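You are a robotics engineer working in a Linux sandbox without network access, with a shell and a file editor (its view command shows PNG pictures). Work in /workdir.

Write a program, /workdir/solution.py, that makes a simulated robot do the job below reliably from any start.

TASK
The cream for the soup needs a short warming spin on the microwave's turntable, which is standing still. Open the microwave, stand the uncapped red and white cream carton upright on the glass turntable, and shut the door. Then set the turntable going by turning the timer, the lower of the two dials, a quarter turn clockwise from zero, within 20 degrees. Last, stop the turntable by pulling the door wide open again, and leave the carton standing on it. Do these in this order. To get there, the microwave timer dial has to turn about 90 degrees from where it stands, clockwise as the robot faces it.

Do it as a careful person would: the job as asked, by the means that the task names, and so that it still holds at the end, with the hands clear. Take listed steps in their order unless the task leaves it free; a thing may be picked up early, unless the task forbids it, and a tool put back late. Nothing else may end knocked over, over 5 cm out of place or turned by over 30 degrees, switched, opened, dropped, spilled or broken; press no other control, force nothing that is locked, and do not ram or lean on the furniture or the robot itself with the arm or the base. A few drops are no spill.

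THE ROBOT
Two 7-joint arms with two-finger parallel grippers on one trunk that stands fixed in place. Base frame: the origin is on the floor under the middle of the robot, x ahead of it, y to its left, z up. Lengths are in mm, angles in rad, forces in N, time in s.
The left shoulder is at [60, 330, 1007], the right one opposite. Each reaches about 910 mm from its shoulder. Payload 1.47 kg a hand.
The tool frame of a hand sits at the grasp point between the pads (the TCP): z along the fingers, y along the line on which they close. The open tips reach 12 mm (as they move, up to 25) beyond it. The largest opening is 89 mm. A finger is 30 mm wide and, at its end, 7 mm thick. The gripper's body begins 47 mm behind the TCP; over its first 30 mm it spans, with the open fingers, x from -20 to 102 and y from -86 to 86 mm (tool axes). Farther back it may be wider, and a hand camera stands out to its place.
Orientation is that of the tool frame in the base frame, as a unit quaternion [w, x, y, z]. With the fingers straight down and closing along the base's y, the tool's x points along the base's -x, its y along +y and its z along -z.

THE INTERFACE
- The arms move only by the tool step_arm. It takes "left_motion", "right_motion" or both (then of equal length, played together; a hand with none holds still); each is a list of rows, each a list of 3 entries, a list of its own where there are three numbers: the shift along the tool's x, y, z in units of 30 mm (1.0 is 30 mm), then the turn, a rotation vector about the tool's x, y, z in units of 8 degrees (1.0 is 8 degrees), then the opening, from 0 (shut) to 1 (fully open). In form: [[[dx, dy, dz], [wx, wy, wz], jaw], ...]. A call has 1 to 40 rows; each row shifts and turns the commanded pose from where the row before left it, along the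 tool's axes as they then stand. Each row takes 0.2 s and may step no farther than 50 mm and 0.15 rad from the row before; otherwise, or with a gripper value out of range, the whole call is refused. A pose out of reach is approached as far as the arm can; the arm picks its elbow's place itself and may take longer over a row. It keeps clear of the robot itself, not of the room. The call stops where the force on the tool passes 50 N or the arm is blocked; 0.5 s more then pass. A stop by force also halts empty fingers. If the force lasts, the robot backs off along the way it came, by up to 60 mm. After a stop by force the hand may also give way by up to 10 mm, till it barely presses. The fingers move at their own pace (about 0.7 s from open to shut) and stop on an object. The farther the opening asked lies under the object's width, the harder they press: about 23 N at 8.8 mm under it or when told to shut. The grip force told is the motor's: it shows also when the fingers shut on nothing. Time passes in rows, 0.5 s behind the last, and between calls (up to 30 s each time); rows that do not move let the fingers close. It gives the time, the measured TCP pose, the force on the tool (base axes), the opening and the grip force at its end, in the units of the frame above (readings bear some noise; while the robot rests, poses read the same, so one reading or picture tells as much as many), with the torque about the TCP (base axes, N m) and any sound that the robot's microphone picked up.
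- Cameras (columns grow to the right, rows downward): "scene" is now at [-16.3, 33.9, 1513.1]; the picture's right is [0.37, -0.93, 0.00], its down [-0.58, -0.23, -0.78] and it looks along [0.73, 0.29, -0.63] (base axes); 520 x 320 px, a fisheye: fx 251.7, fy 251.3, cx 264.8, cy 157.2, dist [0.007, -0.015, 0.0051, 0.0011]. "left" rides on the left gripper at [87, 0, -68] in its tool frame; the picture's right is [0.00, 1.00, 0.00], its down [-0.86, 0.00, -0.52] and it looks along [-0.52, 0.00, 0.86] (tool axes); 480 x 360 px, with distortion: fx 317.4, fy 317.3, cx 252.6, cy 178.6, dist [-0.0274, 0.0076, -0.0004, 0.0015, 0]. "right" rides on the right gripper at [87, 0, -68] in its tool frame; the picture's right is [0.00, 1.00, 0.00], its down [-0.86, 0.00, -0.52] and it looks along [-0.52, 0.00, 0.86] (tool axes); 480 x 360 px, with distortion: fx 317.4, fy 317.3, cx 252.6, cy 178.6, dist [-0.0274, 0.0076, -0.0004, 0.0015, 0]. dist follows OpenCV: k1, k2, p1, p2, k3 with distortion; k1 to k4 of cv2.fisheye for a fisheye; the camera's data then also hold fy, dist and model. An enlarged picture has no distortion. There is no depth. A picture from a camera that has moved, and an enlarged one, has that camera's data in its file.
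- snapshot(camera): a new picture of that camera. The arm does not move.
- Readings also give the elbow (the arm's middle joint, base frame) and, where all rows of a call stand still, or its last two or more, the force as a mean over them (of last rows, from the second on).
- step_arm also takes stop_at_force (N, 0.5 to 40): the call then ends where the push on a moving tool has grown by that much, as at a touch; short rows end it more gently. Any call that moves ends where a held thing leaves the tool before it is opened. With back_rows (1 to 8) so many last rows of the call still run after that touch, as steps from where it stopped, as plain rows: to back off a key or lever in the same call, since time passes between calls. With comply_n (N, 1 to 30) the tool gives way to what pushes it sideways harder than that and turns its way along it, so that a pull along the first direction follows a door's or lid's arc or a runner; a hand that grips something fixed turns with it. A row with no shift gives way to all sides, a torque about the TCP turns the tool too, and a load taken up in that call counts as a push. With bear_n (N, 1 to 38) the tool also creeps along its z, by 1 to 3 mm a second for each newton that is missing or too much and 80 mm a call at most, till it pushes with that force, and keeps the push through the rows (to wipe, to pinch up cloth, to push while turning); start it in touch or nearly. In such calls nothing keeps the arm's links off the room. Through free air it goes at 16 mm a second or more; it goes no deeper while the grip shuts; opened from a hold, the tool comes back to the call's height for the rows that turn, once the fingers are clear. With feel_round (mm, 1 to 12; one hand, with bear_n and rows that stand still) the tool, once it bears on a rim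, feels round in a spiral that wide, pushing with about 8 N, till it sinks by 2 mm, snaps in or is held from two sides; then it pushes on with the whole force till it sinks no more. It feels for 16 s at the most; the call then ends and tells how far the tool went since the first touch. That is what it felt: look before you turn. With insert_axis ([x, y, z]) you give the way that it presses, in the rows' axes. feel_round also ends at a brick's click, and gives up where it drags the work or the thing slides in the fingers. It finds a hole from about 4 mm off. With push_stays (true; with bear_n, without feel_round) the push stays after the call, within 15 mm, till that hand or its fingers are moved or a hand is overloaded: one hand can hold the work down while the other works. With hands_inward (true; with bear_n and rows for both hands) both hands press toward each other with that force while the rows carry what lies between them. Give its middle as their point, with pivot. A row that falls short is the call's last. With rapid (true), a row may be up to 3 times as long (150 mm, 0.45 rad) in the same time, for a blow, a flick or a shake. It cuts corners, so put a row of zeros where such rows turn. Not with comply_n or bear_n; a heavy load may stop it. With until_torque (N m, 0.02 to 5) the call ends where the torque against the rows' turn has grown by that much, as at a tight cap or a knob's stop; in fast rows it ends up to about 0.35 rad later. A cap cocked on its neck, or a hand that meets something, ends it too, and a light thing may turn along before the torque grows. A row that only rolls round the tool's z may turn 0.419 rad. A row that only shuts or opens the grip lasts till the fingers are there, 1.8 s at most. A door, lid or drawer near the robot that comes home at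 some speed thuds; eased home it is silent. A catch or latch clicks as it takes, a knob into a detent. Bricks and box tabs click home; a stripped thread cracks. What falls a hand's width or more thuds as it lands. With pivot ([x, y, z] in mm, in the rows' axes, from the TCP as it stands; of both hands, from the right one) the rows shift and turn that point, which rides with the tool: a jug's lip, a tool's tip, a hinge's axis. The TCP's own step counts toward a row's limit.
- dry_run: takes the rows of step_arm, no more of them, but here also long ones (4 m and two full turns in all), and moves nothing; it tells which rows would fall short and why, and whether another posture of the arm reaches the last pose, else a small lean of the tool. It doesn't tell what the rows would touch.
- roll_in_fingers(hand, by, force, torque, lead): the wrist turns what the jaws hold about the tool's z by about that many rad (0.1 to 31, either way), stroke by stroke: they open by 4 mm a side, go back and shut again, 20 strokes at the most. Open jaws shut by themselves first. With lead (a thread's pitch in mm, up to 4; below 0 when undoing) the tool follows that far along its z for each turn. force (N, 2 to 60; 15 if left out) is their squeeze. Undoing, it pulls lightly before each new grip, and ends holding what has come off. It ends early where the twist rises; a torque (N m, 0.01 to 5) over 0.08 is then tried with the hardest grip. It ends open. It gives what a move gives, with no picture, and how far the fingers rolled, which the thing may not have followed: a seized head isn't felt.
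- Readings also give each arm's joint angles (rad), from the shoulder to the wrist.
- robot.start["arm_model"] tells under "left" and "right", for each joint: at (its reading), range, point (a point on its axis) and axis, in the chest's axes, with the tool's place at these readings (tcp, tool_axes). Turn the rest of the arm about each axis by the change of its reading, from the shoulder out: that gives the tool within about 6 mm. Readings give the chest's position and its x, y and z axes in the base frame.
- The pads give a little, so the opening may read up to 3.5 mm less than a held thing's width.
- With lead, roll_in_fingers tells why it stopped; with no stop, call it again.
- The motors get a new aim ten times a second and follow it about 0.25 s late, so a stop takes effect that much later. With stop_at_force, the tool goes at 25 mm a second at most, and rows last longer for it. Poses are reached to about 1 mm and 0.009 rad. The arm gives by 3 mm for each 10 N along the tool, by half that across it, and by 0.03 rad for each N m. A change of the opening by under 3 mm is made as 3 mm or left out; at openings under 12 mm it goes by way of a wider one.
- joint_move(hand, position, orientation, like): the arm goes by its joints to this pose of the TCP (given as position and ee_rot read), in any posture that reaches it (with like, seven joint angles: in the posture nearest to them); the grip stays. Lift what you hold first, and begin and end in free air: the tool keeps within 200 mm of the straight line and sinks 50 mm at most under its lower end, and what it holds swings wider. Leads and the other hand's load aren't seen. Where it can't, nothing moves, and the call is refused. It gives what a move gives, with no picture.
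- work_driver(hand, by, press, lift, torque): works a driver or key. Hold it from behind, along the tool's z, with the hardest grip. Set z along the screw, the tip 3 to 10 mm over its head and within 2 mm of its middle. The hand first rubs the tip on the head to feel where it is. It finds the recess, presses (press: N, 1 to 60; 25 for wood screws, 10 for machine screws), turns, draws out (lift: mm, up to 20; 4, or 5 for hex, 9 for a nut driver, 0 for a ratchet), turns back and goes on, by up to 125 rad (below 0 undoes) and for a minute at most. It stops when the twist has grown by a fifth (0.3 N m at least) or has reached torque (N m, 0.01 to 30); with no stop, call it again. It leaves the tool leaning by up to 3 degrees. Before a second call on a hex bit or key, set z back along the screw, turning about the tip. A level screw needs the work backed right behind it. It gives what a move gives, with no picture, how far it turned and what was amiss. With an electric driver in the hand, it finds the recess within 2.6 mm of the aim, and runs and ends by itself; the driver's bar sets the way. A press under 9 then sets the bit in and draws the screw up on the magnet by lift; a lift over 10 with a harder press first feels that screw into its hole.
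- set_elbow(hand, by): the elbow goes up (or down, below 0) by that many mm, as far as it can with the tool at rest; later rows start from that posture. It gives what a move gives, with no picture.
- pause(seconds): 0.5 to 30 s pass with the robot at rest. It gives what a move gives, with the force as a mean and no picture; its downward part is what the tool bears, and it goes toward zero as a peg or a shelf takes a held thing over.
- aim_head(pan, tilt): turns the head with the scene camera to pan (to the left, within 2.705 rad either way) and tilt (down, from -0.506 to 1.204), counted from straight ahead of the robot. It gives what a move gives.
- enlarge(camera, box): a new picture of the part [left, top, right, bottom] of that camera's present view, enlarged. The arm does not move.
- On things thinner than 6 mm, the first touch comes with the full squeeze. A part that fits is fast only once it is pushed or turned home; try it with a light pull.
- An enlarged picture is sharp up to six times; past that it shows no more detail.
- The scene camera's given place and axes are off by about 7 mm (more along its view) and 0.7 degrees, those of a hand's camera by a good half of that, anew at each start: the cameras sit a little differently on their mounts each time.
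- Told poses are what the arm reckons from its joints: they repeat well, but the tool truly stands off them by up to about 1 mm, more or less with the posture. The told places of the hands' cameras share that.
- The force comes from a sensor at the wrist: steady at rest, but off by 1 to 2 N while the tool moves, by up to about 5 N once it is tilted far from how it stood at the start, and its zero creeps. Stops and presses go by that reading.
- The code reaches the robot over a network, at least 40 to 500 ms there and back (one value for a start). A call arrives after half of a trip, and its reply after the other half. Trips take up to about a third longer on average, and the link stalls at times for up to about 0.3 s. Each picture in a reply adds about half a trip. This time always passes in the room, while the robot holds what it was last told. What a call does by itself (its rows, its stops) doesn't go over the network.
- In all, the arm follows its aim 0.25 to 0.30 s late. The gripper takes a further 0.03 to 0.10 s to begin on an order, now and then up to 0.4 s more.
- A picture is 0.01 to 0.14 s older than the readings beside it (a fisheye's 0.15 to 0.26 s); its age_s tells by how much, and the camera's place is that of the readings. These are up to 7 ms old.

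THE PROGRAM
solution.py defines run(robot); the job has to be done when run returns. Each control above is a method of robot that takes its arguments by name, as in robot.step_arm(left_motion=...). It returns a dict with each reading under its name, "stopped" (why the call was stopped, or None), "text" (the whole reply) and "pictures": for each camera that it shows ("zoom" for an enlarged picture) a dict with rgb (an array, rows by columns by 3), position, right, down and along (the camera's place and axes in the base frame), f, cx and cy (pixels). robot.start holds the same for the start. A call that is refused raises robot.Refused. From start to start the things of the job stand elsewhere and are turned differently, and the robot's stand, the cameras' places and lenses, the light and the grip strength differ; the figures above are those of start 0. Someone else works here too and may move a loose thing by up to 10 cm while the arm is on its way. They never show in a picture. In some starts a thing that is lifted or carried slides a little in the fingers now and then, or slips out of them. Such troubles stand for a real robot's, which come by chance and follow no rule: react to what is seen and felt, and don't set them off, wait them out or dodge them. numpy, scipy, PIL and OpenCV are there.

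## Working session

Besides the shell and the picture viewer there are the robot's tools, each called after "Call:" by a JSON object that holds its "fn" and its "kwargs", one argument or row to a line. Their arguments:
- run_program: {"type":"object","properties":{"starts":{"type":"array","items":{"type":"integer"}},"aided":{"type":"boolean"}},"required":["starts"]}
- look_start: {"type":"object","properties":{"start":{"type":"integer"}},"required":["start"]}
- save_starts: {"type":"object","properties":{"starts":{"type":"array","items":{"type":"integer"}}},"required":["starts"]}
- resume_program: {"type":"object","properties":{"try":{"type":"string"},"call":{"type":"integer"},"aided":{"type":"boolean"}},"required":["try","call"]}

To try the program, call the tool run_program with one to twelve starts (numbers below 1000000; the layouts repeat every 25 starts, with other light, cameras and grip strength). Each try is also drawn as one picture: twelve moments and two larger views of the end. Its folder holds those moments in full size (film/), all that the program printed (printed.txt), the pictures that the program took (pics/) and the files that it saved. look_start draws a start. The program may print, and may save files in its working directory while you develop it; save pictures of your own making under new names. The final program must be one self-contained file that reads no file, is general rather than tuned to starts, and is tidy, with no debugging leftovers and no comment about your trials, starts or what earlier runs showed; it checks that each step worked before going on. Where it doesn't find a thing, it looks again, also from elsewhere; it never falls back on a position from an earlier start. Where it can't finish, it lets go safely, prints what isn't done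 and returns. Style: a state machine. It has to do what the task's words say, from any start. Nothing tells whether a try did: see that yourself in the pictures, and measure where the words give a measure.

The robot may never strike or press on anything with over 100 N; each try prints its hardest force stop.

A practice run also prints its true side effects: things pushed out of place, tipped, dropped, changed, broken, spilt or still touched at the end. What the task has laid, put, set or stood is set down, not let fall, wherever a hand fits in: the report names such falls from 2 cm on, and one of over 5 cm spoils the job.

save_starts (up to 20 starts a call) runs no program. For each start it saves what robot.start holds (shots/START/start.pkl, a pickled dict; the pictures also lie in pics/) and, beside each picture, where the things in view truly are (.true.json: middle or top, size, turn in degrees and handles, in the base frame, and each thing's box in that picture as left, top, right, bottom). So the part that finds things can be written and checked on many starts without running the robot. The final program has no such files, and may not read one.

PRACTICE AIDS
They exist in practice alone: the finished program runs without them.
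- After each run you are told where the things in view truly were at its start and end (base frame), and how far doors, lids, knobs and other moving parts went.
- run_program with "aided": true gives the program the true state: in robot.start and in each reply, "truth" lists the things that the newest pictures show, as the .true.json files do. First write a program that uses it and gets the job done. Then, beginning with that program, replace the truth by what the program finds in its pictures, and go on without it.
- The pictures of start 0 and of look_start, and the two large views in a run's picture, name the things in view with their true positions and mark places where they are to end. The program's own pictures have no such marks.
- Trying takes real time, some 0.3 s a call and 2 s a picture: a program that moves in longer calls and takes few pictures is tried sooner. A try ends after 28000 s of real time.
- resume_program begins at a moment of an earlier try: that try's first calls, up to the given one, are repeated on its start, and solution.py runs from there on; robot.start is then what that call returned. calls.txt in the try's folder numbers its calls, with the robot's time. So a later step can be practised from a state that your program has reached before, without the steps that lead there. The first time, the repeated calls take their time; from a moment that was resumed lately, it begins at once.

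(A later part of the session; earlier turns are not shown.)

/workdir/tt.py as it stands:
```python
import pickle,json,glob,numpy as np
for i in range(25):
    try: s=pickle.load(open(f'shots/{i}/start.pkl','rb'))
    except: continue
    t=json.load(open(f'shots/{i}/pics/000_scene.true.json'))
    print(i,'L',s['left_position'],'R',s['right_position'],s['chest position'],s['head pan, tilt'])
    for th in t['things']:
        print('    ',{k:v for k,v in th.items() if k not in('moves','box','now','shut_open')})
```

```bash
cd /workdir; python3 tt.py | sed -n '/^15 /,$p'
python3 -c "
from PIL import Image
W=Image.new('RGB',(520*3,320*4))
for i in range(10):
    W.paste(Image.open(f'shots/{i+15}/pics/000_scene.png'),(520*(i%3),320*(i//3)))
W.save('m.png')"
```

```text
15 L [374.3, 115.0, 1185.6] R [348.9, -177.7, 1228.7] [0.1, -0.1, 1006.9] [0.145, 0.428]
     {'name': 'microwave door', 'centre': [666.0, -64.0, 1051.0], 'handles': [[614.0, -209.0, 1051.0]], 'axis': [0.0, 0.0, -1.0], 'pivot': [652.0, 108.0, 1045.0]}
     {'name': 'light cream carton', 'centre': [527.0, 385.0, 976.0], 'size': [57.0, 57.0, 133.0], 'yaw': 7.0, 'tilt': 0, 'foot_top_z': [910.0, 1043.0]}
     {'name': 'microwave plate', 'top': [831.0, -72.0, 962.0], 'size': [197.0, 197.0], 'yaw': -90.0}
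     {'name': 'microwave timer dial', 'centre': [638.0, -293.0, 1007.0], 'handles': [[638.0, -293.0, 1007.0]], 'axis': [1.0, 0.0, 0.0], 'pivot': [652.0, -293.0, 1007.0]}
     {'name': 'microwave power dial', 'centre': [638.0, -293.0, 1104.0], 'handles': [[638.0, -293.0, 1104.0]], 'axis': [1.0, 0.0, 0.0], 'pivot': [652.0, -293.0, 1104.0]}
16 L [284.5, 148.3, 1276.0] R [375.8, -109.0, 1215.1] [-0.1, 0.0, 1007.2] [-0.168, 0.981]
     {'name': 'microwave door', 'centre': [666.0, 36.0, 1051.0], 'handles': [[614.0, -109.0, 1051.0]], 'axis': [0.0, 0.0, -1.0], 'pivot': [652.0, 208.0, 1045.0]}
     {'name': 'light cream carton', 'centre': [515.0, 293.0, 976.0], 'size': [57.0, 57.0, 133.0], 'yaw': 34.0, 'tilt': 0, 'foot_top_z': [910.0, 1043.0]}
     {'name': 'microwave timer dial', 'centre': [638.0, -193.0, 1007.0], 'handles': [[638.0, -193.0, 1007.0]], 'axis': [1.0, 0.0, 0.0], 'pivot': [652.0, -193.0, 1007.0]}
     {'name': 'microwave power dial', 'centre': [638.0, -193.0, 1104.0], 'handles': [[638.0, -193.0, 1104.0]], 'axis': [1.0, 0.0, 0.0], 'pivot': [652.0, -193.0, 1104.0]}
17 L [375.9, 112.4, 1199.8] R [335.7, -202.3, 1250.5] [0.0, 0.0, 1006.8] [0.033, 0.871]
     {'name': 'microwave door', 'centre': [666.0, -14.0, 1051.0], 'handles': [[614.0, -159.0, 1051.0]], 'axis': [0.0, 0.0, -1.0], 'pivot': [652.0, 158.0, 1045.0]}
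     {'name': 'light cream carton', 'centre': [572.0, 352.0, 976.0], 'size': [57.0, 57.0, 133.0], 'yaw': -172.0, 'tilt': 0, 'foot_top_z': [910.0, 1043.0]}
     {'name': 'microwave plate', 'top': [832.0, -22.0, 962.0], 'size': [197.0, 197.0], 'yaw': -90.0}
     {'name': 'microwave timer dial', 'centre': [639.0, -243.0, 1007.0], 'handles': [[638.0, -243.0, 1007.0]], 'axis': [1.0, 0.0, 0.0], 'pivot': [652.0, -243.0, 1007.0]}
     {'name': 'microwave power dial', 'centre': [639.0, -243.0, 1104.0], 'handles': [[638.0, -243.0, 1104.0]], 'axis': [1.0, 0.0, 0.0], 'pivot': [652.0, -243.0, 1104.0]}
18 L [360.2, 153.3, 1189.5] R [362.5, -148.3, 1247.2] [-0.1, 0.0, 1007.1] [-0.14, 0.768]
     {'name': 'microwave door', 'centre': [666.0, 36.0, 1051.0], 'handles': [[614.0, -109.0, 1051.0]], 'axis': [0.0, 0.0, -1.0], 'pivot': [652.0, 208.0, 1045.0]}
     {'name': 'light cream carton', 'centre': [601.0, 358.0, 976.0], 'size': [57.0, 57.0, 133.0], 'yaw': -119.0, 'tilt': 0, 'foot_top_z': [910.0, 1043.0]}
     {'name': 'microwave timer dial', 'centre': [639.0, -193.0, 1007.0], 'handles': [[638.0, -193.0, 1007.0]], 'axis': [1.0, 0.0, 0.0], 'pivot': [652.0, -193.0, 1007.0]}
     {'name': 'microwave power dial', 'centre': [639.0, -193.0, 1104.0], 'handles': [[638.0, -193.0, 1104.0]], 'axis': [1.0, 0.0, 0.0], 'pivot': [652.0, -193.0, 1104.0]}
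19 L [320.4, -7.3, 1229.6] R [259.4, -293.0, 1216.9] [-0.0, 0.1, 1007.1] [-0.663, 0.361]
     {'name': 'microwave door', 'centre': [461.0, -481.0, 1051.0], 'handles': [[322.0, -547.0, 1051.0]], 'axis': [0.0, 0.0, -1.0], 'pivot': [573.0, -349.0, 1045.0]}
     {'name': 'light cream carton', 'centre': [609.0, -98.0, 976.0], 'size': [57.0, 57.0, 133.0], 'yaw': 94.0, 'tilt': 0, 'foot_top_z': [910.0, 1043.0]}
     {'name': 'microwave timer dial', 'centre': [279.0, -624.0, 1007.0], 'handles': [[279.0, -624.0, 1007.0]], 'axis': [0.71, -0.71, 0.0], 'pivot': [289.0, -633.0, 1007.0]}
     {'name': 'microwave power dial', 'centre': [279.0, -624.0, 1104.0], 'handles': [[279.0, -624.0, 1104.0]], 'axis': [0.71, -0.71, 0.0], 'pivot': [289.0, -633.0, 1104.0]}
20 L [319.4, -24.1, 1161.9] R [324.5, -375.7, 1248.8] [-0.1, -0.1, 1006.9] [-0.347, 0.428]
     {'name': 'microwave door', 'centre': [461.0, -481.0, 1051.0], 'handles': [[322.0, -547.0, 1051.0]], 'axis': [0.0, 0.0, -1.0], 'pivot': [573.0, -349.0, 1045.0]}
     {'name': 'light cream carton', 'centre': [519.0, -198.0, 976.0], 'size': [57.0, 57.0, 133.0], 'yaw': -133.0, 'tilt': 0, 'foot_top_z': [910.0, 1043.0]}
     {'name': 'microwave plate', 'top': [572.0, -604.0, 962.0], 'size': [197.0, 197.0], 'yaw': -135.0}
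     {'name': 'microwave timer dial', 'centre': [279.0, -624.0, 1007.0], 'handles': [[279.0, -624.0, 1007.0]], 'axis': [0.71, -0.71, 0.0], 'pivot': [289.0, -633.0, 1007.0]}
     {'name': 'microwave turntable', 'centre': [572.0, -604.0, 958.0], 'axis': [0.0, 0.0, 1.0], 'pivot': [572.0, -604.0, 950.0]}
21 L [286.7, 143.0, 1287.0] R [357.4, -160.2, 1255.8] [-0.0, 0.0, 1007.1] [0.021, 0.716]
     {'name': 'microwave door', 'centre': [616.0, 36.0, 1051.0], 'handles': [[564.0, -109.0, 1051.0]], 'axis': [0.0, 0.0, -1.0], 'pivot': [602.0, 208.0, 1045.0]}
     {'name': 'light cream carton', 'centre': [512.0, 360.0, 976.0], 'size': [57.0, 57.0, 133.0], 'yaw': -147.0, 'tilt': 0, 'foot_top_z': [910.0, 1043.0]}
     {'name': 'microwave timer dial', 'centre': [588.0, -193.0, 1007.0], 'handles': [[588.0, -193.0, 1007.0]], 'axis': [1.0, 0.0, 0.0], 'pivot': [602.0, -193.0, 1007.0]}
     {'name': 'microwave power dial', 'centre': [588.0, -193.0, 1104.0], 'handles': [[588.0, -193.0, 1104.0]], 'axis': [1.0, 0.0, 0.0], 'pivot': [602.0, -193.0, 1104.0]}
22 L [364.3, 142.5, 1189.4] R [298.4, -116.9, 1263.8] [-0.1, -0.0, 1007.0] [0.103, 0.449]
     {'name': 'microwave door', 'centre': [616.0, -14.0, 1051.0], 'handles': [[564.0, -159.0, 1051.0]], 'axis': [0.0, 0.0, -1.0], 'pivot': [602.0, 158.0, 1045.0]}
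     {'name': 'light cream carton', 'centre': [574.0, 330.0, 976.0], 'size': [57.0, 57.0, 133.0], 'yaw': 29.0, 'tilt': 0, 'foot_top_z': [910.0, 1043.0]}
     {'name': 'microwave plate', 'top': [782.0, -22.0, 962.0], 'size': [197.0, 197.0], 'yaw': -90.0}
     {'name': 'microwave timer dial', 'centre': [589.0, -243.0, 1007.0], 'handles': [[588.0, -243.0, 1007.0]], 'axis': [1.0, 0.0, 0.0], 'pivot': [602.0, -243.0, 1007.0]}
     {'name': 'microwave power dial', 'centre': [589.0, -243.0, 1104.0], 'handles': [[588.0, -243.0, 1104.0]], 'axis': [1.0, 0.0, 0.0], 'pivot': [602.0, -243.0, 1104.0]}
23 L [358.5, 158.1, 1204.4] R [352.5, -170.2, 1258.2] [-0.2, -0.2, 1007.1] [-0.166, 1.002]
     {'name': 'microwave door', 'centre': [666.0, 36.0, 1051.0], 'handles': [[614.0, -109.0, 1051.0]], 'axis': [0.0, 0.0, -1.0], 'pivot': [652.0, 208.0, 1045.0]}
     {'name': 'light cream carton', 'centre': [544.0, 319.0, 976.0], 'size': [57.0, 57.0, 133.0], 'yaw': 145.0, 'tilt': 0, 'foot_top_z': [910.0, 1043.0]}
     {'name': 'microwave timer dial', 'centre': [638.0, -193.0, 1007.0], 'handles': [[638.0, -193.0, 1007.0]], 'axis': [1.0, 0.0, 0.0], 'pivot': [652.0, -193.0, 1007.0]}
     {'name': 'microwave power dial', 'centre': [638.0, -193.0, 1104.0], 'handles': [[638.0, -193.0, 1104.0]], 'axis': [1.0, 0.0, 0.0], 'pivot': [652.0, -193.0, 1104.0]}
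24 L [312.2, 71.5, 1242.5] R [351.1, -173.8, 1224.6] [-0.0, 0.0, 1006.8] [-0.07, 0.403]
     {'name': 'microwave door', 'centre': [666.0, -64.0, 1051.0], 'handles': [[614.0, -209.0, 1051.0]], 'axis': [0.0, 0.0, -1.0], 'pivot': [652.0, 108.0, 1045.0]}
     {'name': 'light cream carton', 'centre': [513.0, 214.0, 976.0], 'size': [57.0, 57.0, 133.0], 'yaw': -6.0, 'tilt': 0, 'foot_top_z': [910.0, 1043.0]}
     {'name': 'microwave timer dial', 'centre': [638.0, -293.0, 1007.0], 'handles': [[638.0, -293.0, 1007.0]], 'axis': [1.0, 0.0, 0.0], 'pivot': [652.0, -293.0, 1007.0]}
     {'name': 'microwave power dial', 'centre': [638.0, -293.0, 1104.0], 'handles': [[638.0, -293.0, 1104.0]], 'axis': [1.0, 0.0, 0.0], 'pivot': [652.0, -293.0, 1104.0]}
```

View /workdir/m.png

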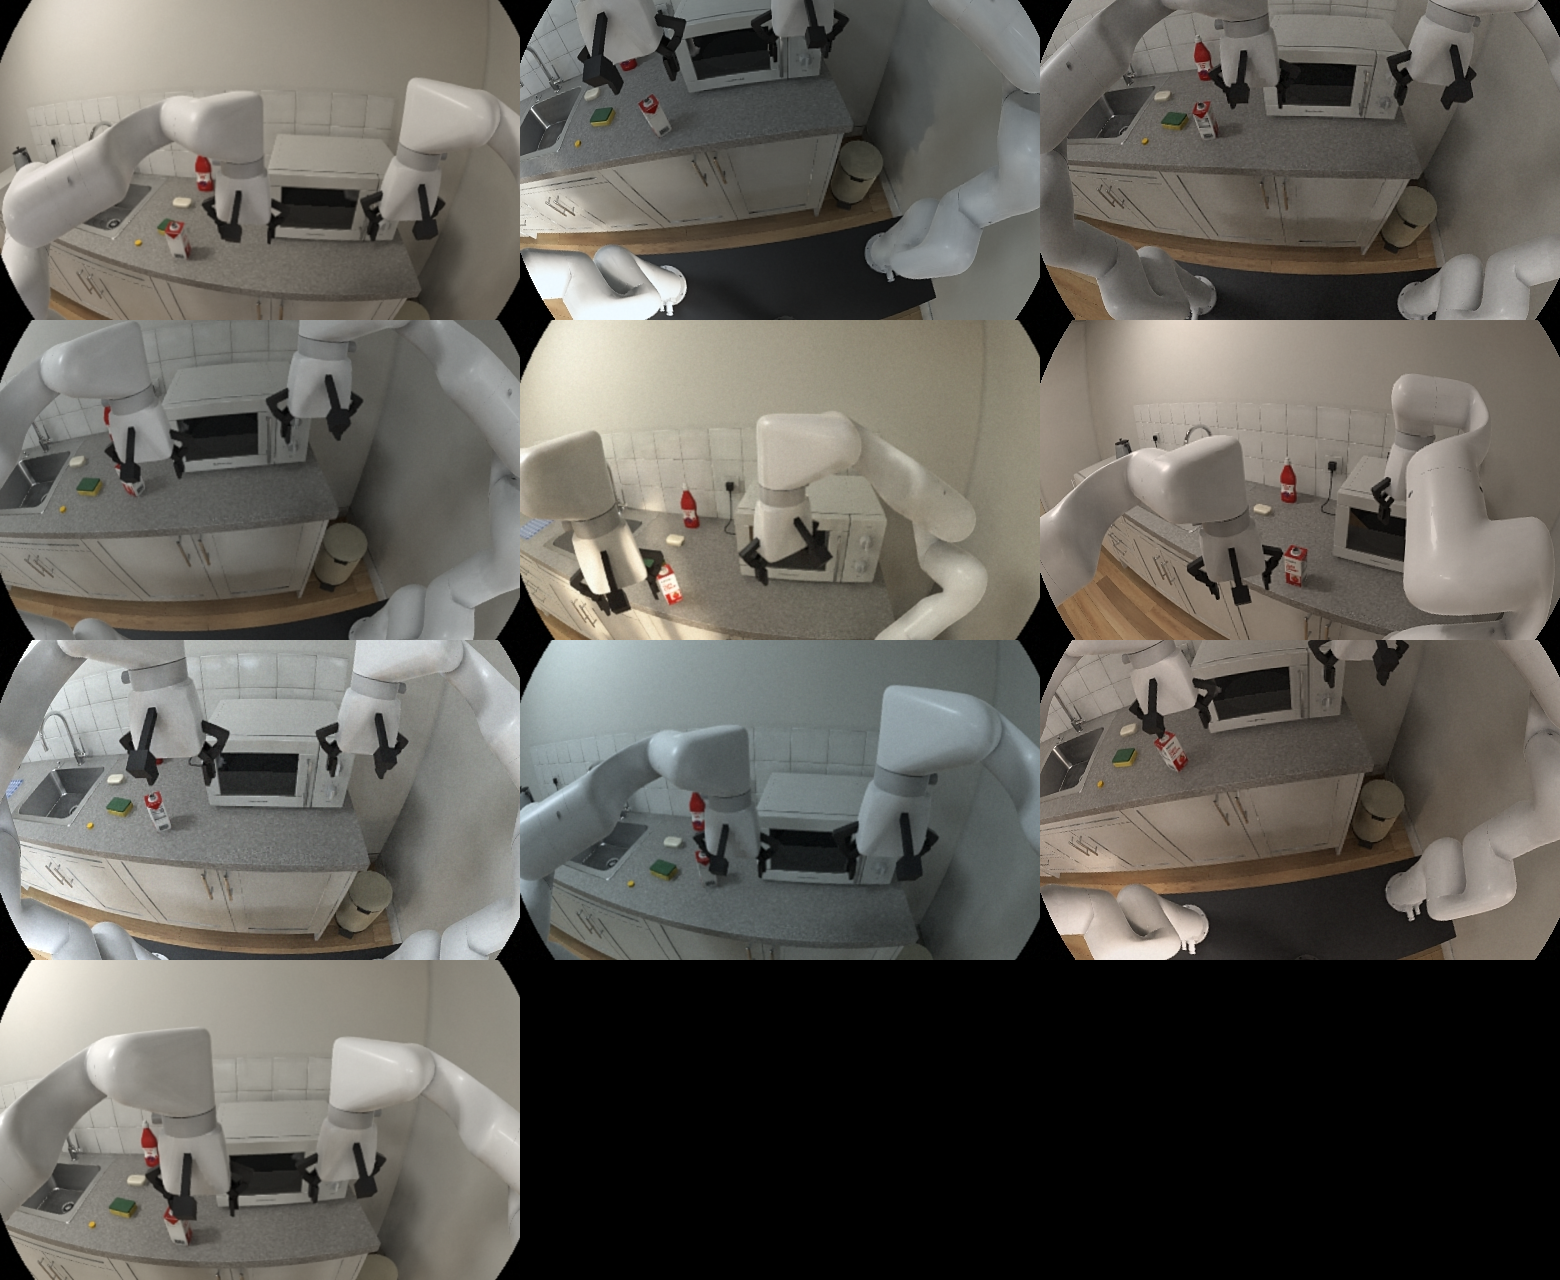

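```bash
mkdir -p /workdir/dev; cd /workdir; cat > dev/lib0.py <<'E'
import numpy as np, cv2, pickle, time
from scipy.spatial.transform import Rotation as Rot
def rv(v): return Rot.from_rotvec(v).as_matrix()
def logR(R): return Rot.from_matrix(R).as_rotvec()
def Rz(a): c,s=np.cos(a),np.sin(a); return np.array([[c,-s,0],[s,c,0],[0,0,1.]])
def quat(R): q=Rot.from_matrix(R).as_quat(); return [float(q[3]),float(q[0]),float(q[1]),float(q[2])]
def fromquat(q): return Rot.from_quat([q[1],q[2],q[3],q[0]]).as_matrix()
def aim(yaw,pitch,roll=0):
    yaw,pitch,roll=np.radians([yaw,pitch,roll])
    z=np.array([np.cos(pitch),0,-np.sin(pitch)]); x=np.array([np.sin(pitch),0,np.cos(pitch)])
    return Rz(yaw)@np.column_stack([x,np.cross(z,x),z])@Rz(roll)
class Arm:
    def __init__(s,start,hand):
        m=start['arm_model'][hand]; c=np.array(start['chest position'])
        s.at=np.array(m['at']); s.rng=np.array(m['range']); s.pt=np.array(m['point'])+c
        s.ax=np.array(m['axis']); s.ax/=np.linalg.norm(s.ax,axis=1)[:,None]
        s.tcp=np.array(m['tcp'])+c; U,_,V=np.linalg.svd(np.array(m['tool_axes']).T); s.R0=U@V
        s.K=np.array([[[0,-a[2],a[1]],[a[2],0,-a[0]],[-a[1],a[0],0]] for a in s.ax]); s.K2=s.K@s.K
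    def fk(s,q):
        d=q-s.at; Rs=np.eye(3)+np.sin(d)[:,None,None]*s.K+(1-np.cos(d))[:,None,None]*s.K2
        R=np.eye(3); t=np.zeros(3); P=np.zeros((7,3)); A=np.zeros((7,3))
        for i in range(7):
            P[i]=R@s.pt[i]+t; A[i]=R@s.ax[i]; R=R@Rs[i]; t=P[i]-R@s.pt[i]
        return R@s.tcp+t,R@s.R0,P,A
    def ik(s,p,R,q,n=60):
        q=np.array(q,float)
        for _ in range(n):
            pp,RR,P,A=s.fk(q); e=np.r_[(p-pp)/300,logR(R@RR.T)]
            if np.abs(e).max()<1e-4: return q,True
            J=np.vstack([np.cross(A,pp-P).T/300,A.T])
            dq=J.T@np.linalg.solve(J@J.T+1e-4*np.eye(6),e); dq*=min(1,.4/np.abs(dq).max())
            q=np.clip(q+dq,s.rng[:,0]+.02,s.rng[:,1]-.02)
        return q,False
class Bot:
    def __init__(s,robot):
        s.r=robot; s.last=robot.start; s.log=[]; s.pics=[]; s.jaw={'left':1.,'right':1.}
    def note(s,name,kw,r):
        s.last=r; s.log.append((name,kw,{k:v for k,v in r.items() if k!='pictures'})); return r
    def call(s,name,**kw):
        return s.note(name,kw,getattr(s.r,name)(**kw))
    def pose(s,h): return np.array(s.last[h+'_position']),fromquat(s.last[h+'_ee_rot'])
    def q(s,h): return np.array(s.last[h+'_joint angles'])
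    def rows(s,h,poses,jaw=None,step=40,turn=.13):
        if jaw is not None: s.jaw[h]=jaw
        p,R=s.pose(h); rows=[]
        for p1,R1 in poses:
            p1=np.array(p1,float); w=logR(R.T@R1); n=max(1,int(np.ceil(max(np.linalg.norm(p1-p)/step,np.linalg.norm(w)/turn))))
            d=(p1-p)/n
            for i in range(n):
                rows.append([(R.T@d/30).tolist(),(w/n/np.radians(8)).tolist(),s.jaw[h]]); R=R@rv(w/n)
            p=p1
        return rows
    def go(s,h,poses,jaw=None,step=40,turn=.13,**kw):
        rows=s.rows(h,poses,jaw,step,turn)
        for i in range(0,len(rows),40):
            r=s.call('step_arm',**{h+'_motion':rows[i:i+40]},**kw)
            if r['stopped']: print('STOP',r['stopped']); break
        p,R=s.pose(h); print(h,'err',np.round(p-poses[-1][0],1),np.round(logR(R@poses[-1][1].T),3),'q',s.q(h),'F',r[h+'_ft_force'],'t',r['clock'])
        return r
    def grip(s,h,jaw):
        s.jaw[h]=jaw
        return s.call('step_arm',**{h+'_motion':[[[0,0,0],[0,0,0],jaw]]})
    def jm(s,h,p,R,like=None):
        kw=dict(hand=h,position=[float(x) for x in p],orientation=quat(R))
        if like is not None: kw['like']=[float(x) for x in like]
        try: r=s.call('joint_move',**kw)
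        except s.r.Refused as e: print('REFUSED',e); return None
        print(h,'jm',np.round(s.pose(h)[0]-p,1),s.q(h),r['stopped'],r['clock']); return r
    def snap(s,c,tag=''):
        r=s.r.snapshot(camera=c); p=dict(r['pictures'][c]); p['tag']=tag; p['cam']=c; p['state']={k:v for k,v in s.last.items() if k!='pictures'}; p['truth']=r.get('truth'); s.pics.append(p); return p
    def zoom(s,c,box,tag=''):
        r=s.r.enlarge(camera=c,box=[int(b) for b in box]); p=dict(r['pictures']['zoom']); p['tag']=tag; p['cam']=c; p['state']={k:v for k,v in s.last.items() if k!='pictures'}; p['truth']=r.get('truth'); s.pics.append(p); return p
    def save(s):
        pickle.dump({'log':s.log,'pics':s.pics,'start':{k:v for k,v in s.r.start.items() if k!='pictures'}},open('log.pkl','wb'))
E
cat > dev/e1.py <<'E'
def run(robot):
    b=Bot(robot)
    try:
        r=b.go('right',[([330,-400,1250],aim(0,90,180))]); print(r['text']); print(r.keys(), r['pictures'].keys())
        r=b.go('left',[([300,520,1250],aim(0,90,180))])
        r=b.call('aim_head',pan=0.15,tilt=0.6); print(r['text'], r.get('pictures',{}).keys())
        b.snap('scene'); p=b.zoom('scene',[180,80,380,220]); print({k:(v if k!='rgb' else v.shape) for k,v in p.items() if k not in('state','truth')})
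        A=Arm(robot.start,'right')
        rows=b.rows('right',[([400,-100,1150],aim(0,10,0))])
        r=robot.dry_run(right_motion=rows); print(r)
        r=b.jm('right',[400,-100,1150],aim(0,0,0)); print(r['text'])
        b.snap('right'); b.snap('scene')
        b.go('right',[([400,50,1150],aim(0,0,0))]); b.snap('right'); p=b.zoom('right',[0,0,480,360]); print({k:(v if k!='rgb' else v.shape) for k,v in p.items() if k not in('state','truth')})
        b.go('right',[([540,-110,1060],aim(0,0,0))]); b.snap('right'); b.zoom('right',[160,60,400,300]);b.snap('scene')
        b.go('right',[([520,-190,1020],aim(35,-10,0))]); b.snap('right'); b.zoom('right',[120,20,400,300])
        r=b.jm('left',[430,443,1040],aim(0,10,0)); b.snap('left'); b.zoom('left',[120,80,400,340]); b.snap('scene')
    finally: b.save()
E
cat dev/lib0.py dev/e1.py > solution.py
```

```text
(no output)
```

Call:
{"fn": "run_program", "kwargs": {
  "starts": [0],
  "aided": true
}}

```text
start 0: the program ran to its end; ended at 26 s after 23 calls; force stops 0; side effects: none; picture: runs/003_start0/film.png
truly, at the start (base frame, mm): microwave door middle [666.0, 86.0, 1051.0], turned to 0.0 degrees (shut 0.0, open 100.0); light cream carton middle [534.0, 443.0, 976.0], turned -101.0 degrees; microwave plate top [831.0, 78.0, 962.0], turned -90.0 degrees; microwave timer dial middle [638.0, -143.0, 1007.0], turned to 0.0 degrees (shut 0.0, open 300.0)
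truly, at the end (base frame, mm): microwave door middle [666.0, 86.0, 1051.0], turned to 0.0 degrees (shut 0.0, open 100.0); light cream carton middle [534.0, 443.0, 976.0], turned -101.0 degrees; microwave plate top [831.0, 78.0, 962.0], turned -90.0 degrees; microwave timer dial middle [638.0, -143.0, 1007.0], turned to 0.0 degrees (shut 0.0, open 300.0); microwave power dial middle [638.0, -143.0, 1104.0], turned to 180.0 degrees (shut 0.0, open 180.0); sponge middle [628.0, 620.0, 926.0]; lid middle [530.0, 720.0, 915.0], turned 90.0 degrees; microwave turntable middle [831.0, 78.0, 958.0], turned to 0.0 degrees (shut 0.0, open 90.0); dish soap block middle [800.0, 588.0, 925.0], turned 90.0 degrees
truly, parts that move: microwave door turns from 0 (shut) to 100 (open) degrees: 0 at the start, 0 to 0 on the way, 0 at the end; microwave timer dial turns from 0 (shut) to 300 (open) degrees: 0 at the start, 0 to 0 on the way, 0 at the end; microwave power dial turns from 0 (shut) to 180 (open) degrees: 180 at the start, 180 to 180 on the way, 180 at the end; microwave turntable turns from 0 (shut) to 90 (open) degrees: 0 at the start, 0 to 0 on the way, 0 at the end
', 'centre': [666.0, 86.0, 1051.0], 'handles': [[614.0, -59.0, 1051.0]], 'moves': 'turns', 'axis': [0.0, 0.0, -1.0], 'pivot': [652.0, 258.0, 1045.0], 'now': 0.0, 'shut_open': [0.0, 100.0]}, {'name': 'light cream carton', 'centre': [534.0, 443.0, 976.0], 'size': [57.0, 57.0, 133.0], 'yaw': -101.0, 'tilt': 0, 'foot_top_z': [910.0, 1043.0]}, {'name': 'microwave plate', 'top': [831.0, 78.0, 962.0], 'size': [197.0, 197.0], 'yaw': -90.0}, {'name': 'microwave timer dial', 'centre': [638.0, -143.0, 1007.0], 'handles': [[638.0, -143.0, 1007.0]], 'moves': 'turns', 'axis': [1.0, 0.0, 0.0], 'pivot': [652.0, -143.0,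 1007.0], 'now': 0.0, 'shut_open': [0.0, 300.0]}, {'name': 'microwave power dial', 'centre': [638.0, -143.0, 1104.0], 'handles': [[638.0, -143.0, 1104.0]], 'moves': 'turns', 'axis': [1.0, 0.0, 0.0], 'pivot': [652.0, -143.0, 1104.0], 'now': 180.0, 'shut_open': [0.0, 180.0]}], 'pictures': {}}
right jm [-0.3  0.2  0. ] [ 1.026 -0.724  0.021  2.735 -1.806  1.093  2.072] None 13.0
clock: 13.0
left_position: [299.5, 519.5, 1249.9]
left_ee_rot: [-0.001, -0.001, 1.0, 0.0]
left_ft_force: [-0.2, 0.1, 0.0]
left_wrist_torque: [-0.01, -0.03, 0.0]
left_finger_gap: 88.9
left_finger_force: 0.0
left_joint angles: [1.295, -0.976, -0.604, 1.466, -0.77, 2.4, -2.834]
left_elbow: [28.8, 547.8, 1206.9]
right_position: [399.7, -99.8, 1150.0]
right_ee_rot: [0.0, 0.706, 0.001, 0.708]
right_ft_force: [0.3, -0.4, 0.4]
right_wrist_torque: [-0.05, -0.02, 0.03]
right_finger_gap: 88.9
right_finger_force: 0.1
right_joint angles: [1.026, -0.724, 0.021, 2.735, -1.806, 1.093, 2.072]
right_elbow: [-21.1, -462.0, 1261.0]
chest position: [-0.1, -0.0, 1007.1]
chest axes: [[1.0, 0.0, 0.0], [0.0, 1.0, 0.0], [0.0, 0.0, 1.0]]
head pan, tilt: [0.152, 0.602]
right err [ 0.3  0.  -1.2] [-0.003  0.003 -0.003] q [ 1.058 -0.187  0.208  2.306 -1.7    1.29   2.143] F [0.2, -0.7, -0.8] t 15.2
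{'position': array([ 333.1,   50. , 1236.4]), 'right': array([-0.0033, -1.    ,  0.0027]), 'down': array([-5.221e-01, -6.000e-04, -8.530e-01]), 'along': array([ 0.853 , -0.0042, -0.5221]), 'f': 308.9, 'cx': 253.2, 'cy': 177.4, 'age_s': 0.024, 'rgb': (358, 480, 3), 'tag': '', 'cam': 'right'}
right err [0.3 1.2 1.4] [0.006 0.    0.   ] q [ 0.773 -0.202 -0.112  2.534 -2.304  0.976  2.562] F [0.2, 0.0, 0.7] t 18.4
right err [ 8.8 38.6 19.4] [-0.022  0.079 -0.285] q [ 0.548 -0.286 -0.162  2.723 -3.063  0.969  3.06 ] F [0.2, -0.2, 0.5] t 20.4
left jm [ 0.  -0.4 -0.4] [ 0.407 -0.845 -1.101  3.143 -0.408 -0.654 -0.506] None 25.2
```

```bash
cd /workdir; ls runs/003_start0 runs/003_start0/pics; head -c 1500 runs/003_start0/printed.txt | cut -c1-400; grep -n "dict_keys\|^{" runs/003_start0/printed.txt | cut -c1-900; cat runs/003_start0/calls.txt | cut -c1-150
cat > dev/mont.py <<'E'
import sys,pickle,numpy as np
from PIL import Image, ImageDraw
def mont(ims,cols=3,out='/workdir/m.png',labels=None):
    w=max(i.shape[1] for i in ims); h=max(i.shape[0] for i in ims); rows=(len(ims)+cols-1)//cols
    W=Image.new('RGB',(w*cols,h*rows)); d=ImageDraw.Draw(W)
    for k,i in enumerate(ims):
        W.paste(Image.fromarray(i),(w*(k%cols),h*(k//cols))); d.text((w*(k%cols)+3,h*(k//cols)+3),str(labels[k] if labels else k),fill=(255,255,0))
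    W.save(out)
if __name__=='__main__':
    L=pickle.load(open(sys.argv[1]+'/log.pkl','rb')); idx=[int(a) for a in sys.argv[2:]] or range(len(L['pics']))
    mont([L['pics'][i]['rgb'] for i in idx],labels=[f"{i} {L['pics'][i].get('tag','')}" for i in idx],cols=3 if len(idx)>4 else 2 if len(idx)>1 else 1)
E
python3 dev/mont.py runs/003_start0
```

```text
runs/003_start0:
calls.txt
film
film.png
log.pkl
pics
printed.txt
solution.py

runs/003_start0/pics:
000_left.json
000_left.png
000_right.json
000_right.png
000_scene.json
000_scene.png
005_scene.json
005_scene.png
006_zoom.json
006_zoom.png
010_right.json
010_right.png
011_scene.json
011_scene.png
013_right.json
013_right.png
014_zoom.json
014_zoom.png
016_right.json
016_right.png
018_zoom.json
018_zoom.png
019_scene.json
019_scene.png
021_right.json
021_right.png
022_zoom.json
022_zoom.png
025_left.json
025_left.png
026_zoom.json
026_zoom.png
027_scene.json
027_scene.png
right err [0.  0.4 0.1] [ 0.004 -0.002  0.002] q [ 0.967 -0.677 -0.571  1.602 -0.4    2.094 -2.848] F [0.1, 0.4, 0.0] t 2.2
clock: 2.2
left_position: [332.8, 206.9, 1243.9]
left_ee_rot: [-0.001, -0.001, 1.0, 0.001]
left_ft_force: [0.2, 0.1, 0.0]
left_wrist_torque: [0.0, 0.02, -0.01]
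left_finger_gap: 88.9
left_finger_force: 0.0
left_joint angles: [1.29, -0.511, -0.494, 1.606, -0.257, 1.984, -2.393]
left_elbow: [55.1, 436.1, 1285.1]
right_position: [330.0, -399.6, 1250.1]
right_ee_rot: [0.001, -0.001, 1.0, 0.002]
right_ft_force: [0.1, 0.4, 0.0]
right_wrist_torque: [-0.03, 0.0, 0.01]
right_finger_gap: 88.9
right_finger_force: 0.1
right_joint angles: [0.967, -0.677, -0.571, 1.602, -0.4, 2.094, -2.848]
right_elbow: [-0.9, -469.2, 1263.1]
right joints allow a turn about the tool's z of: [6.283, -1.047]
chest position: [-0.1, 0.2, 1007.1]
chest axes: [[1.0, 0.0, -0.0001], [0.0, 1.0, -0.0002], [0.0001, 0.0002, 1.0]]
head pan, tilt: [0.377, 0.675]
dict_keys(['stopped', 'text', 'clock', 'left_position', 'left_ee_rot', 'left_ft_force', 'left_wrist_torque', 'left_finger_gap', 'left_finger_force', 'left_joint angles', 'left_elbow', 'right_position', 'right_ee_rot', 'right_ft_force', 'right_wrist_torque', 'right_finger_gap', 'right_finger_force', 'right_joint angles', 'right_elbow', "right joints allow a turn about the tool's z of", 'chest posit
left err [-0.3 -1.   0.3] [-0.004  0.    -0.   ] q [ 1.297 -0.977 -0.604 
23:dict_keys(['stopped', 'text', 'clock', 'left_position', 'left_ee_rot', 'left_ft_force', 'left_wrist_torque', 'left_finger_gap', 'left_finger_force', 'left_joint angles', 'left_elbow', 'right_position', 'right_ee_rot', 'right_ft_force', 'right_wrist_torque', 'right_finger_gap', 'right_finger_force', 'right_joint angles', 'right_elbow', "right joints allow a turn about the tool's z of", 'chest position', 'chest axes', 'head pan, tilt', 'truth', 'pictures']) dict_keys([])
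44:head pan, tilt: [0.152, 0.602] dict_keys([])
45:{'position': array([  -8. ,   14.4, 1520.1]), 'right': array([ 0.1512, -0.9885,  0.    ]), 'down': array([-0.5594, -0.0856, -0.8245]), 'along': array([ 0.815 ,  0.1247, -0.5659]), 'f': 596.5, 'cx': 215.7, 'cy': 279.8, 'age_s': 0.205, 'rgb': (520, 520, 3), 'tag': '', 'cam': 'scene'}
46:{'stopped': None, 'text': "right hand would fall short: row 12, 13, 14, 15, 16, 17, 18, 19, 20, 21, 22, 23, 24, 25 (row 12: the arm would meet the robot's body; short by 10.0 mm and 0.105 rad; another posture of the arm reaches the last pose)", 'right hand would fall short': "row 12, 13, 14, 15, 16, 17, 18, 19, 20, 21, 22, 23, 24, 25 (row 12: the arm would meet the robot's body; short by 10.0 mm and 0.105 rad; another posture of the arm reaches the last pose)", 'truth': [{'name': 'microwave door', 'centre': [666.0, 86.0, 1051.0], 'handles': [[614.0, -59.0, 1051.0]], 'moves': 'turns', 'axis': [0.0, 0.0, -1.0], 'pivot': [652.0, 258.0, 1045.0], 'now': 0.0, 'shut_open': [0.0, 100.0]}, {'name': 'light cream carton', 'centre': [534.0, 443.0, 976.0], 'size': [57.0, 57.0, 133.0], 'yaw': -101.0, 'tilt': 0, 'foot_top_z': [910.0, 1043.0]}, {'name': 'microwave plate', 'top': [831.0, 78.0, 962.0],
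69:{'position': array([ 333.1,   50. , 1236.4]), 'right': array([-0.0033, -1.    ,  0.0027]), 'down': array([-5.221e-01, -6.000e-04, -8.530e-01]), 'along': array([ 0.853 , -0.0042, -0.5221]), 'f': 308.9, 'cx': 253.2, 'cy': 177.4, 'age_s': 0.024, 'rgb': (358, 480, 3), 'tag': '', 'cam': 'right'}
1 2.2 s step_arm
2 4.5 s step_arm
3 5.8 s aim_head
4 6.1 s snapshot
5 6.3 s enlarge
6 6.6 s dry_run
7 13.0 s joint_move
8 13.1 s snapshot
9 13.4 s snapshot
10 15.2 s step_arm
11 15.4 s snapshot
12 15.7 s enlarge
13 18.4 s step_arm
14 18.5 s snapshot
15 18.8 s enlarge
16 19.0 s snapshot
17 20.4 s step_arm
18 20.6 s snapshot
19 20.8 s enlarge
20 25.2 s joint_move
21 25.4 s snapshot
22 25.6 s enlarge
23 25.9 s snapshot
```

View /workdir/m.png

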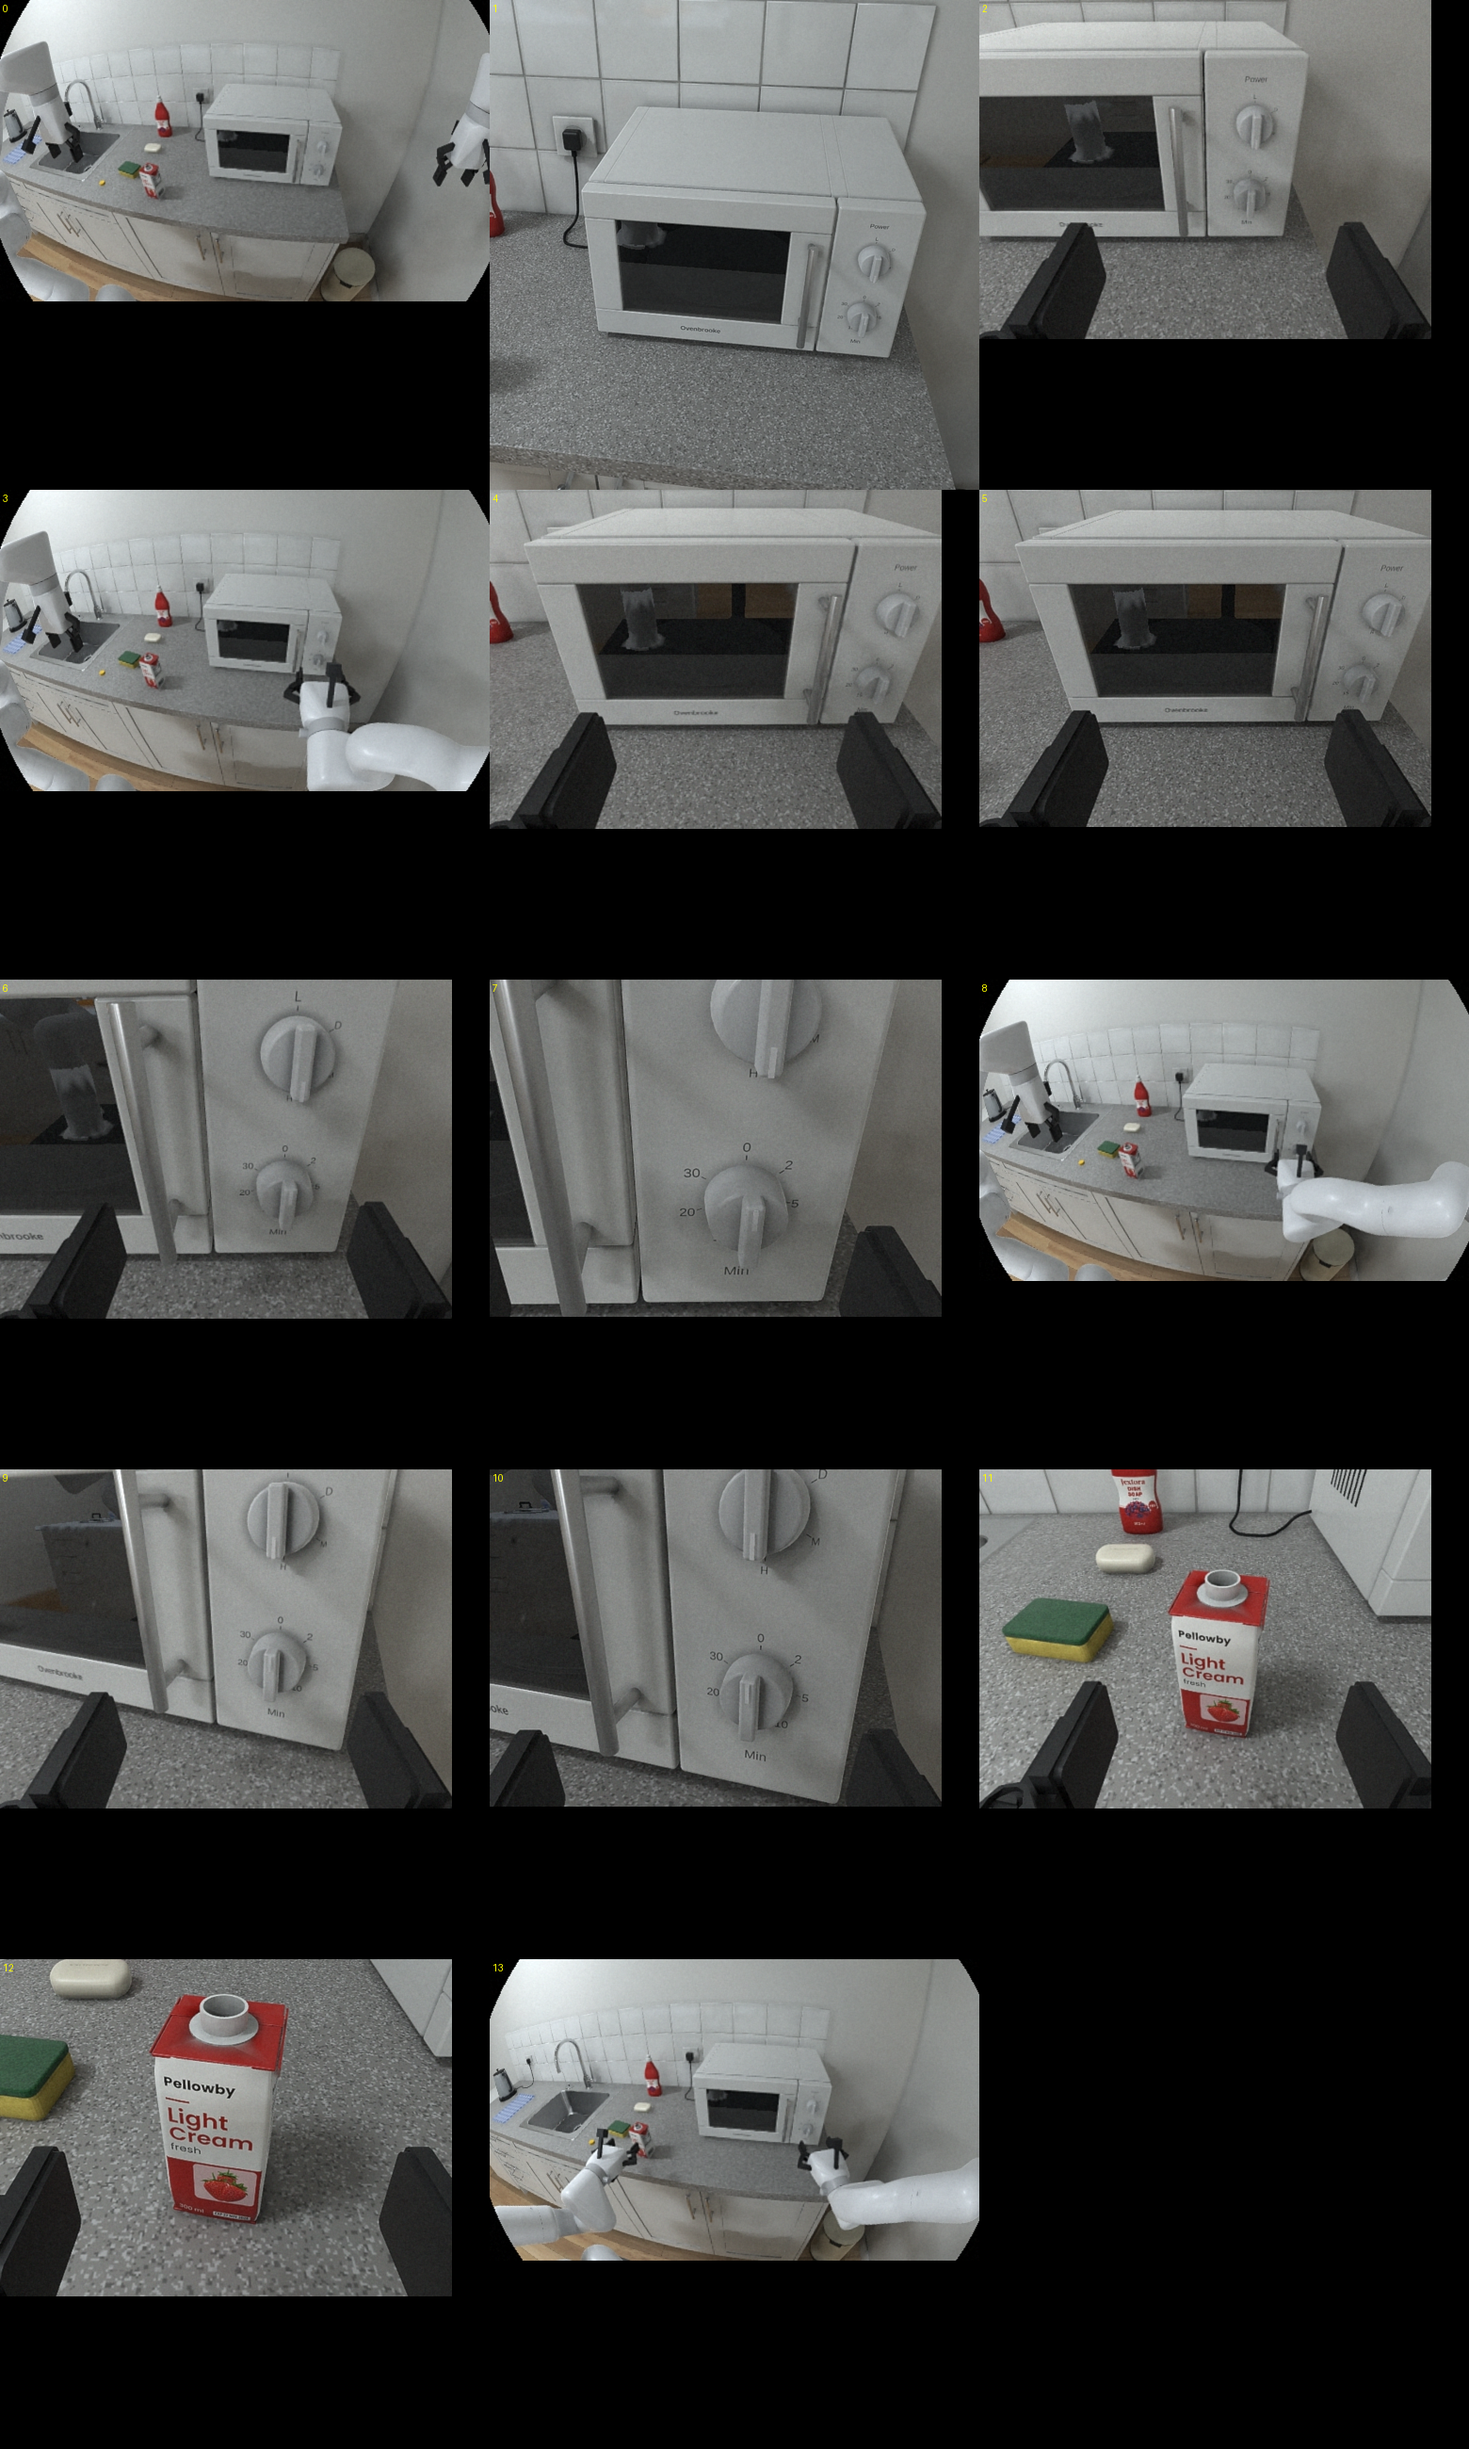

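```bash
cd /workdir; cat > dev/cam.py <<'E'
import numpy as np, cv2, pickle
from PIL import Image
def project(p,X):
    d=np.asarray(X,float)-p['position']; x=d@p['right']; y=d@p['down']; z=d@p['along']
    m=p.get('model')
    if m=='fisheye':
        r=np.hypot(x,y)+1e-9; t=np.arctan2(r,z); k=p['dist']; t2=t*t
        s=t*(1+t2*(k[0]+t2*(k[1]+t2*(k[2]+t2*k[3]))))/r; u,v=x*s,y*s
    else:
        u,v=x/z,y/z
        if m=='radial':
            k=p['dist']; r2=u*u+v*v; s=1+r2*(k[0]+r2*(k[1]+r2*k[4]))
            u,v=u*s+2*k[2]*u*v+k[3]*(r2+2*u*u),v*s+k[2]*(r2+2*v*v)+2*k[3]*u*v
    return np.stack([p['cx']+p['f']*u,p['cy']+p.get('fy',p['f'])*v],-1)
def ray(p,u,v):
    x=(u-p['cx'])/p['f']; y=(v-p['cy'])/p.get('fy',p['f'])
    if p.get('model')=='radial':
        x,y=cv2.undistortPoints(np.array([[[x,y]]],float),np.eye(3),np.array(p['dist'],float))[0,0]
    d=p['along']+x*p['right']+y*p['down']; return d/np.linalg.norm(d)
def tri(obs):
    A=np.zeros((3,3)); b=np.zeros(3)
    for p,u,v in obs:
        d=ray(p,u,v); M=np.eye(3)-np.outer(d,d); A+=M; b+=M@p['position']
    X=np.linalg.solve(A,b); return X,[np.round(project(p,X)-[u,v],1) for p,u,v in obs]
def rect(p,o,eu,ev,w,h,s=1):
    U,V=np.meshgrid(np.arange(int(w*s))/s,np.arange(int(h*s))/s)
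    uv=project(p,np.array(o)+U[...,None]*np.array(eu)+V[...,None]*np.array(ev)).astype(np.float32)
    return cv2.remap(p['rgb'],uv[...,0],uv[...,1],cv2.INTER_CUBIC)
def load(d): return pickle.load(open(d+'/log.pkl','rb'))
E
cat > t.py <<'E'
import sys; sys.path.insert(0,'dev')
from cam import *
L=load('runs/003_start0'); P=L['pics']
ims=[]
for i in (1,4,2,9):
    im=rect(P[i],[652,258+20,1200],[0,-1,0],[0,0,-1],500,300,1.5).copy()
    im=np.clip(im*1.3,0,255).astype(np.uint8)
    for y in range(0,-481,-50): cv2.line(im,(int((20-y)*1.5),0),(int((20-y)*1.5),10),(255,0,0)); cv2.putText(im,str(y),(int((20-y)*1.5),20),0,.35,(255,0,0))
    for z in range(900,1200,50): cv2.line(im,(0,int((1200-z)*1.5)),(10,int((1200-z)*1.5)),(255,0,0)); cv2.putText(im,str(z),(10,int((1200-z)*1.5)),0,.35,(255,0,0))
    ims.append(im)
Image.fromarray(np.vstack([np.hstack(ims[:2]),np.hstack(ims[2:])])).save('m.png')
E
python3 t.py
```

```text
(no output)
```

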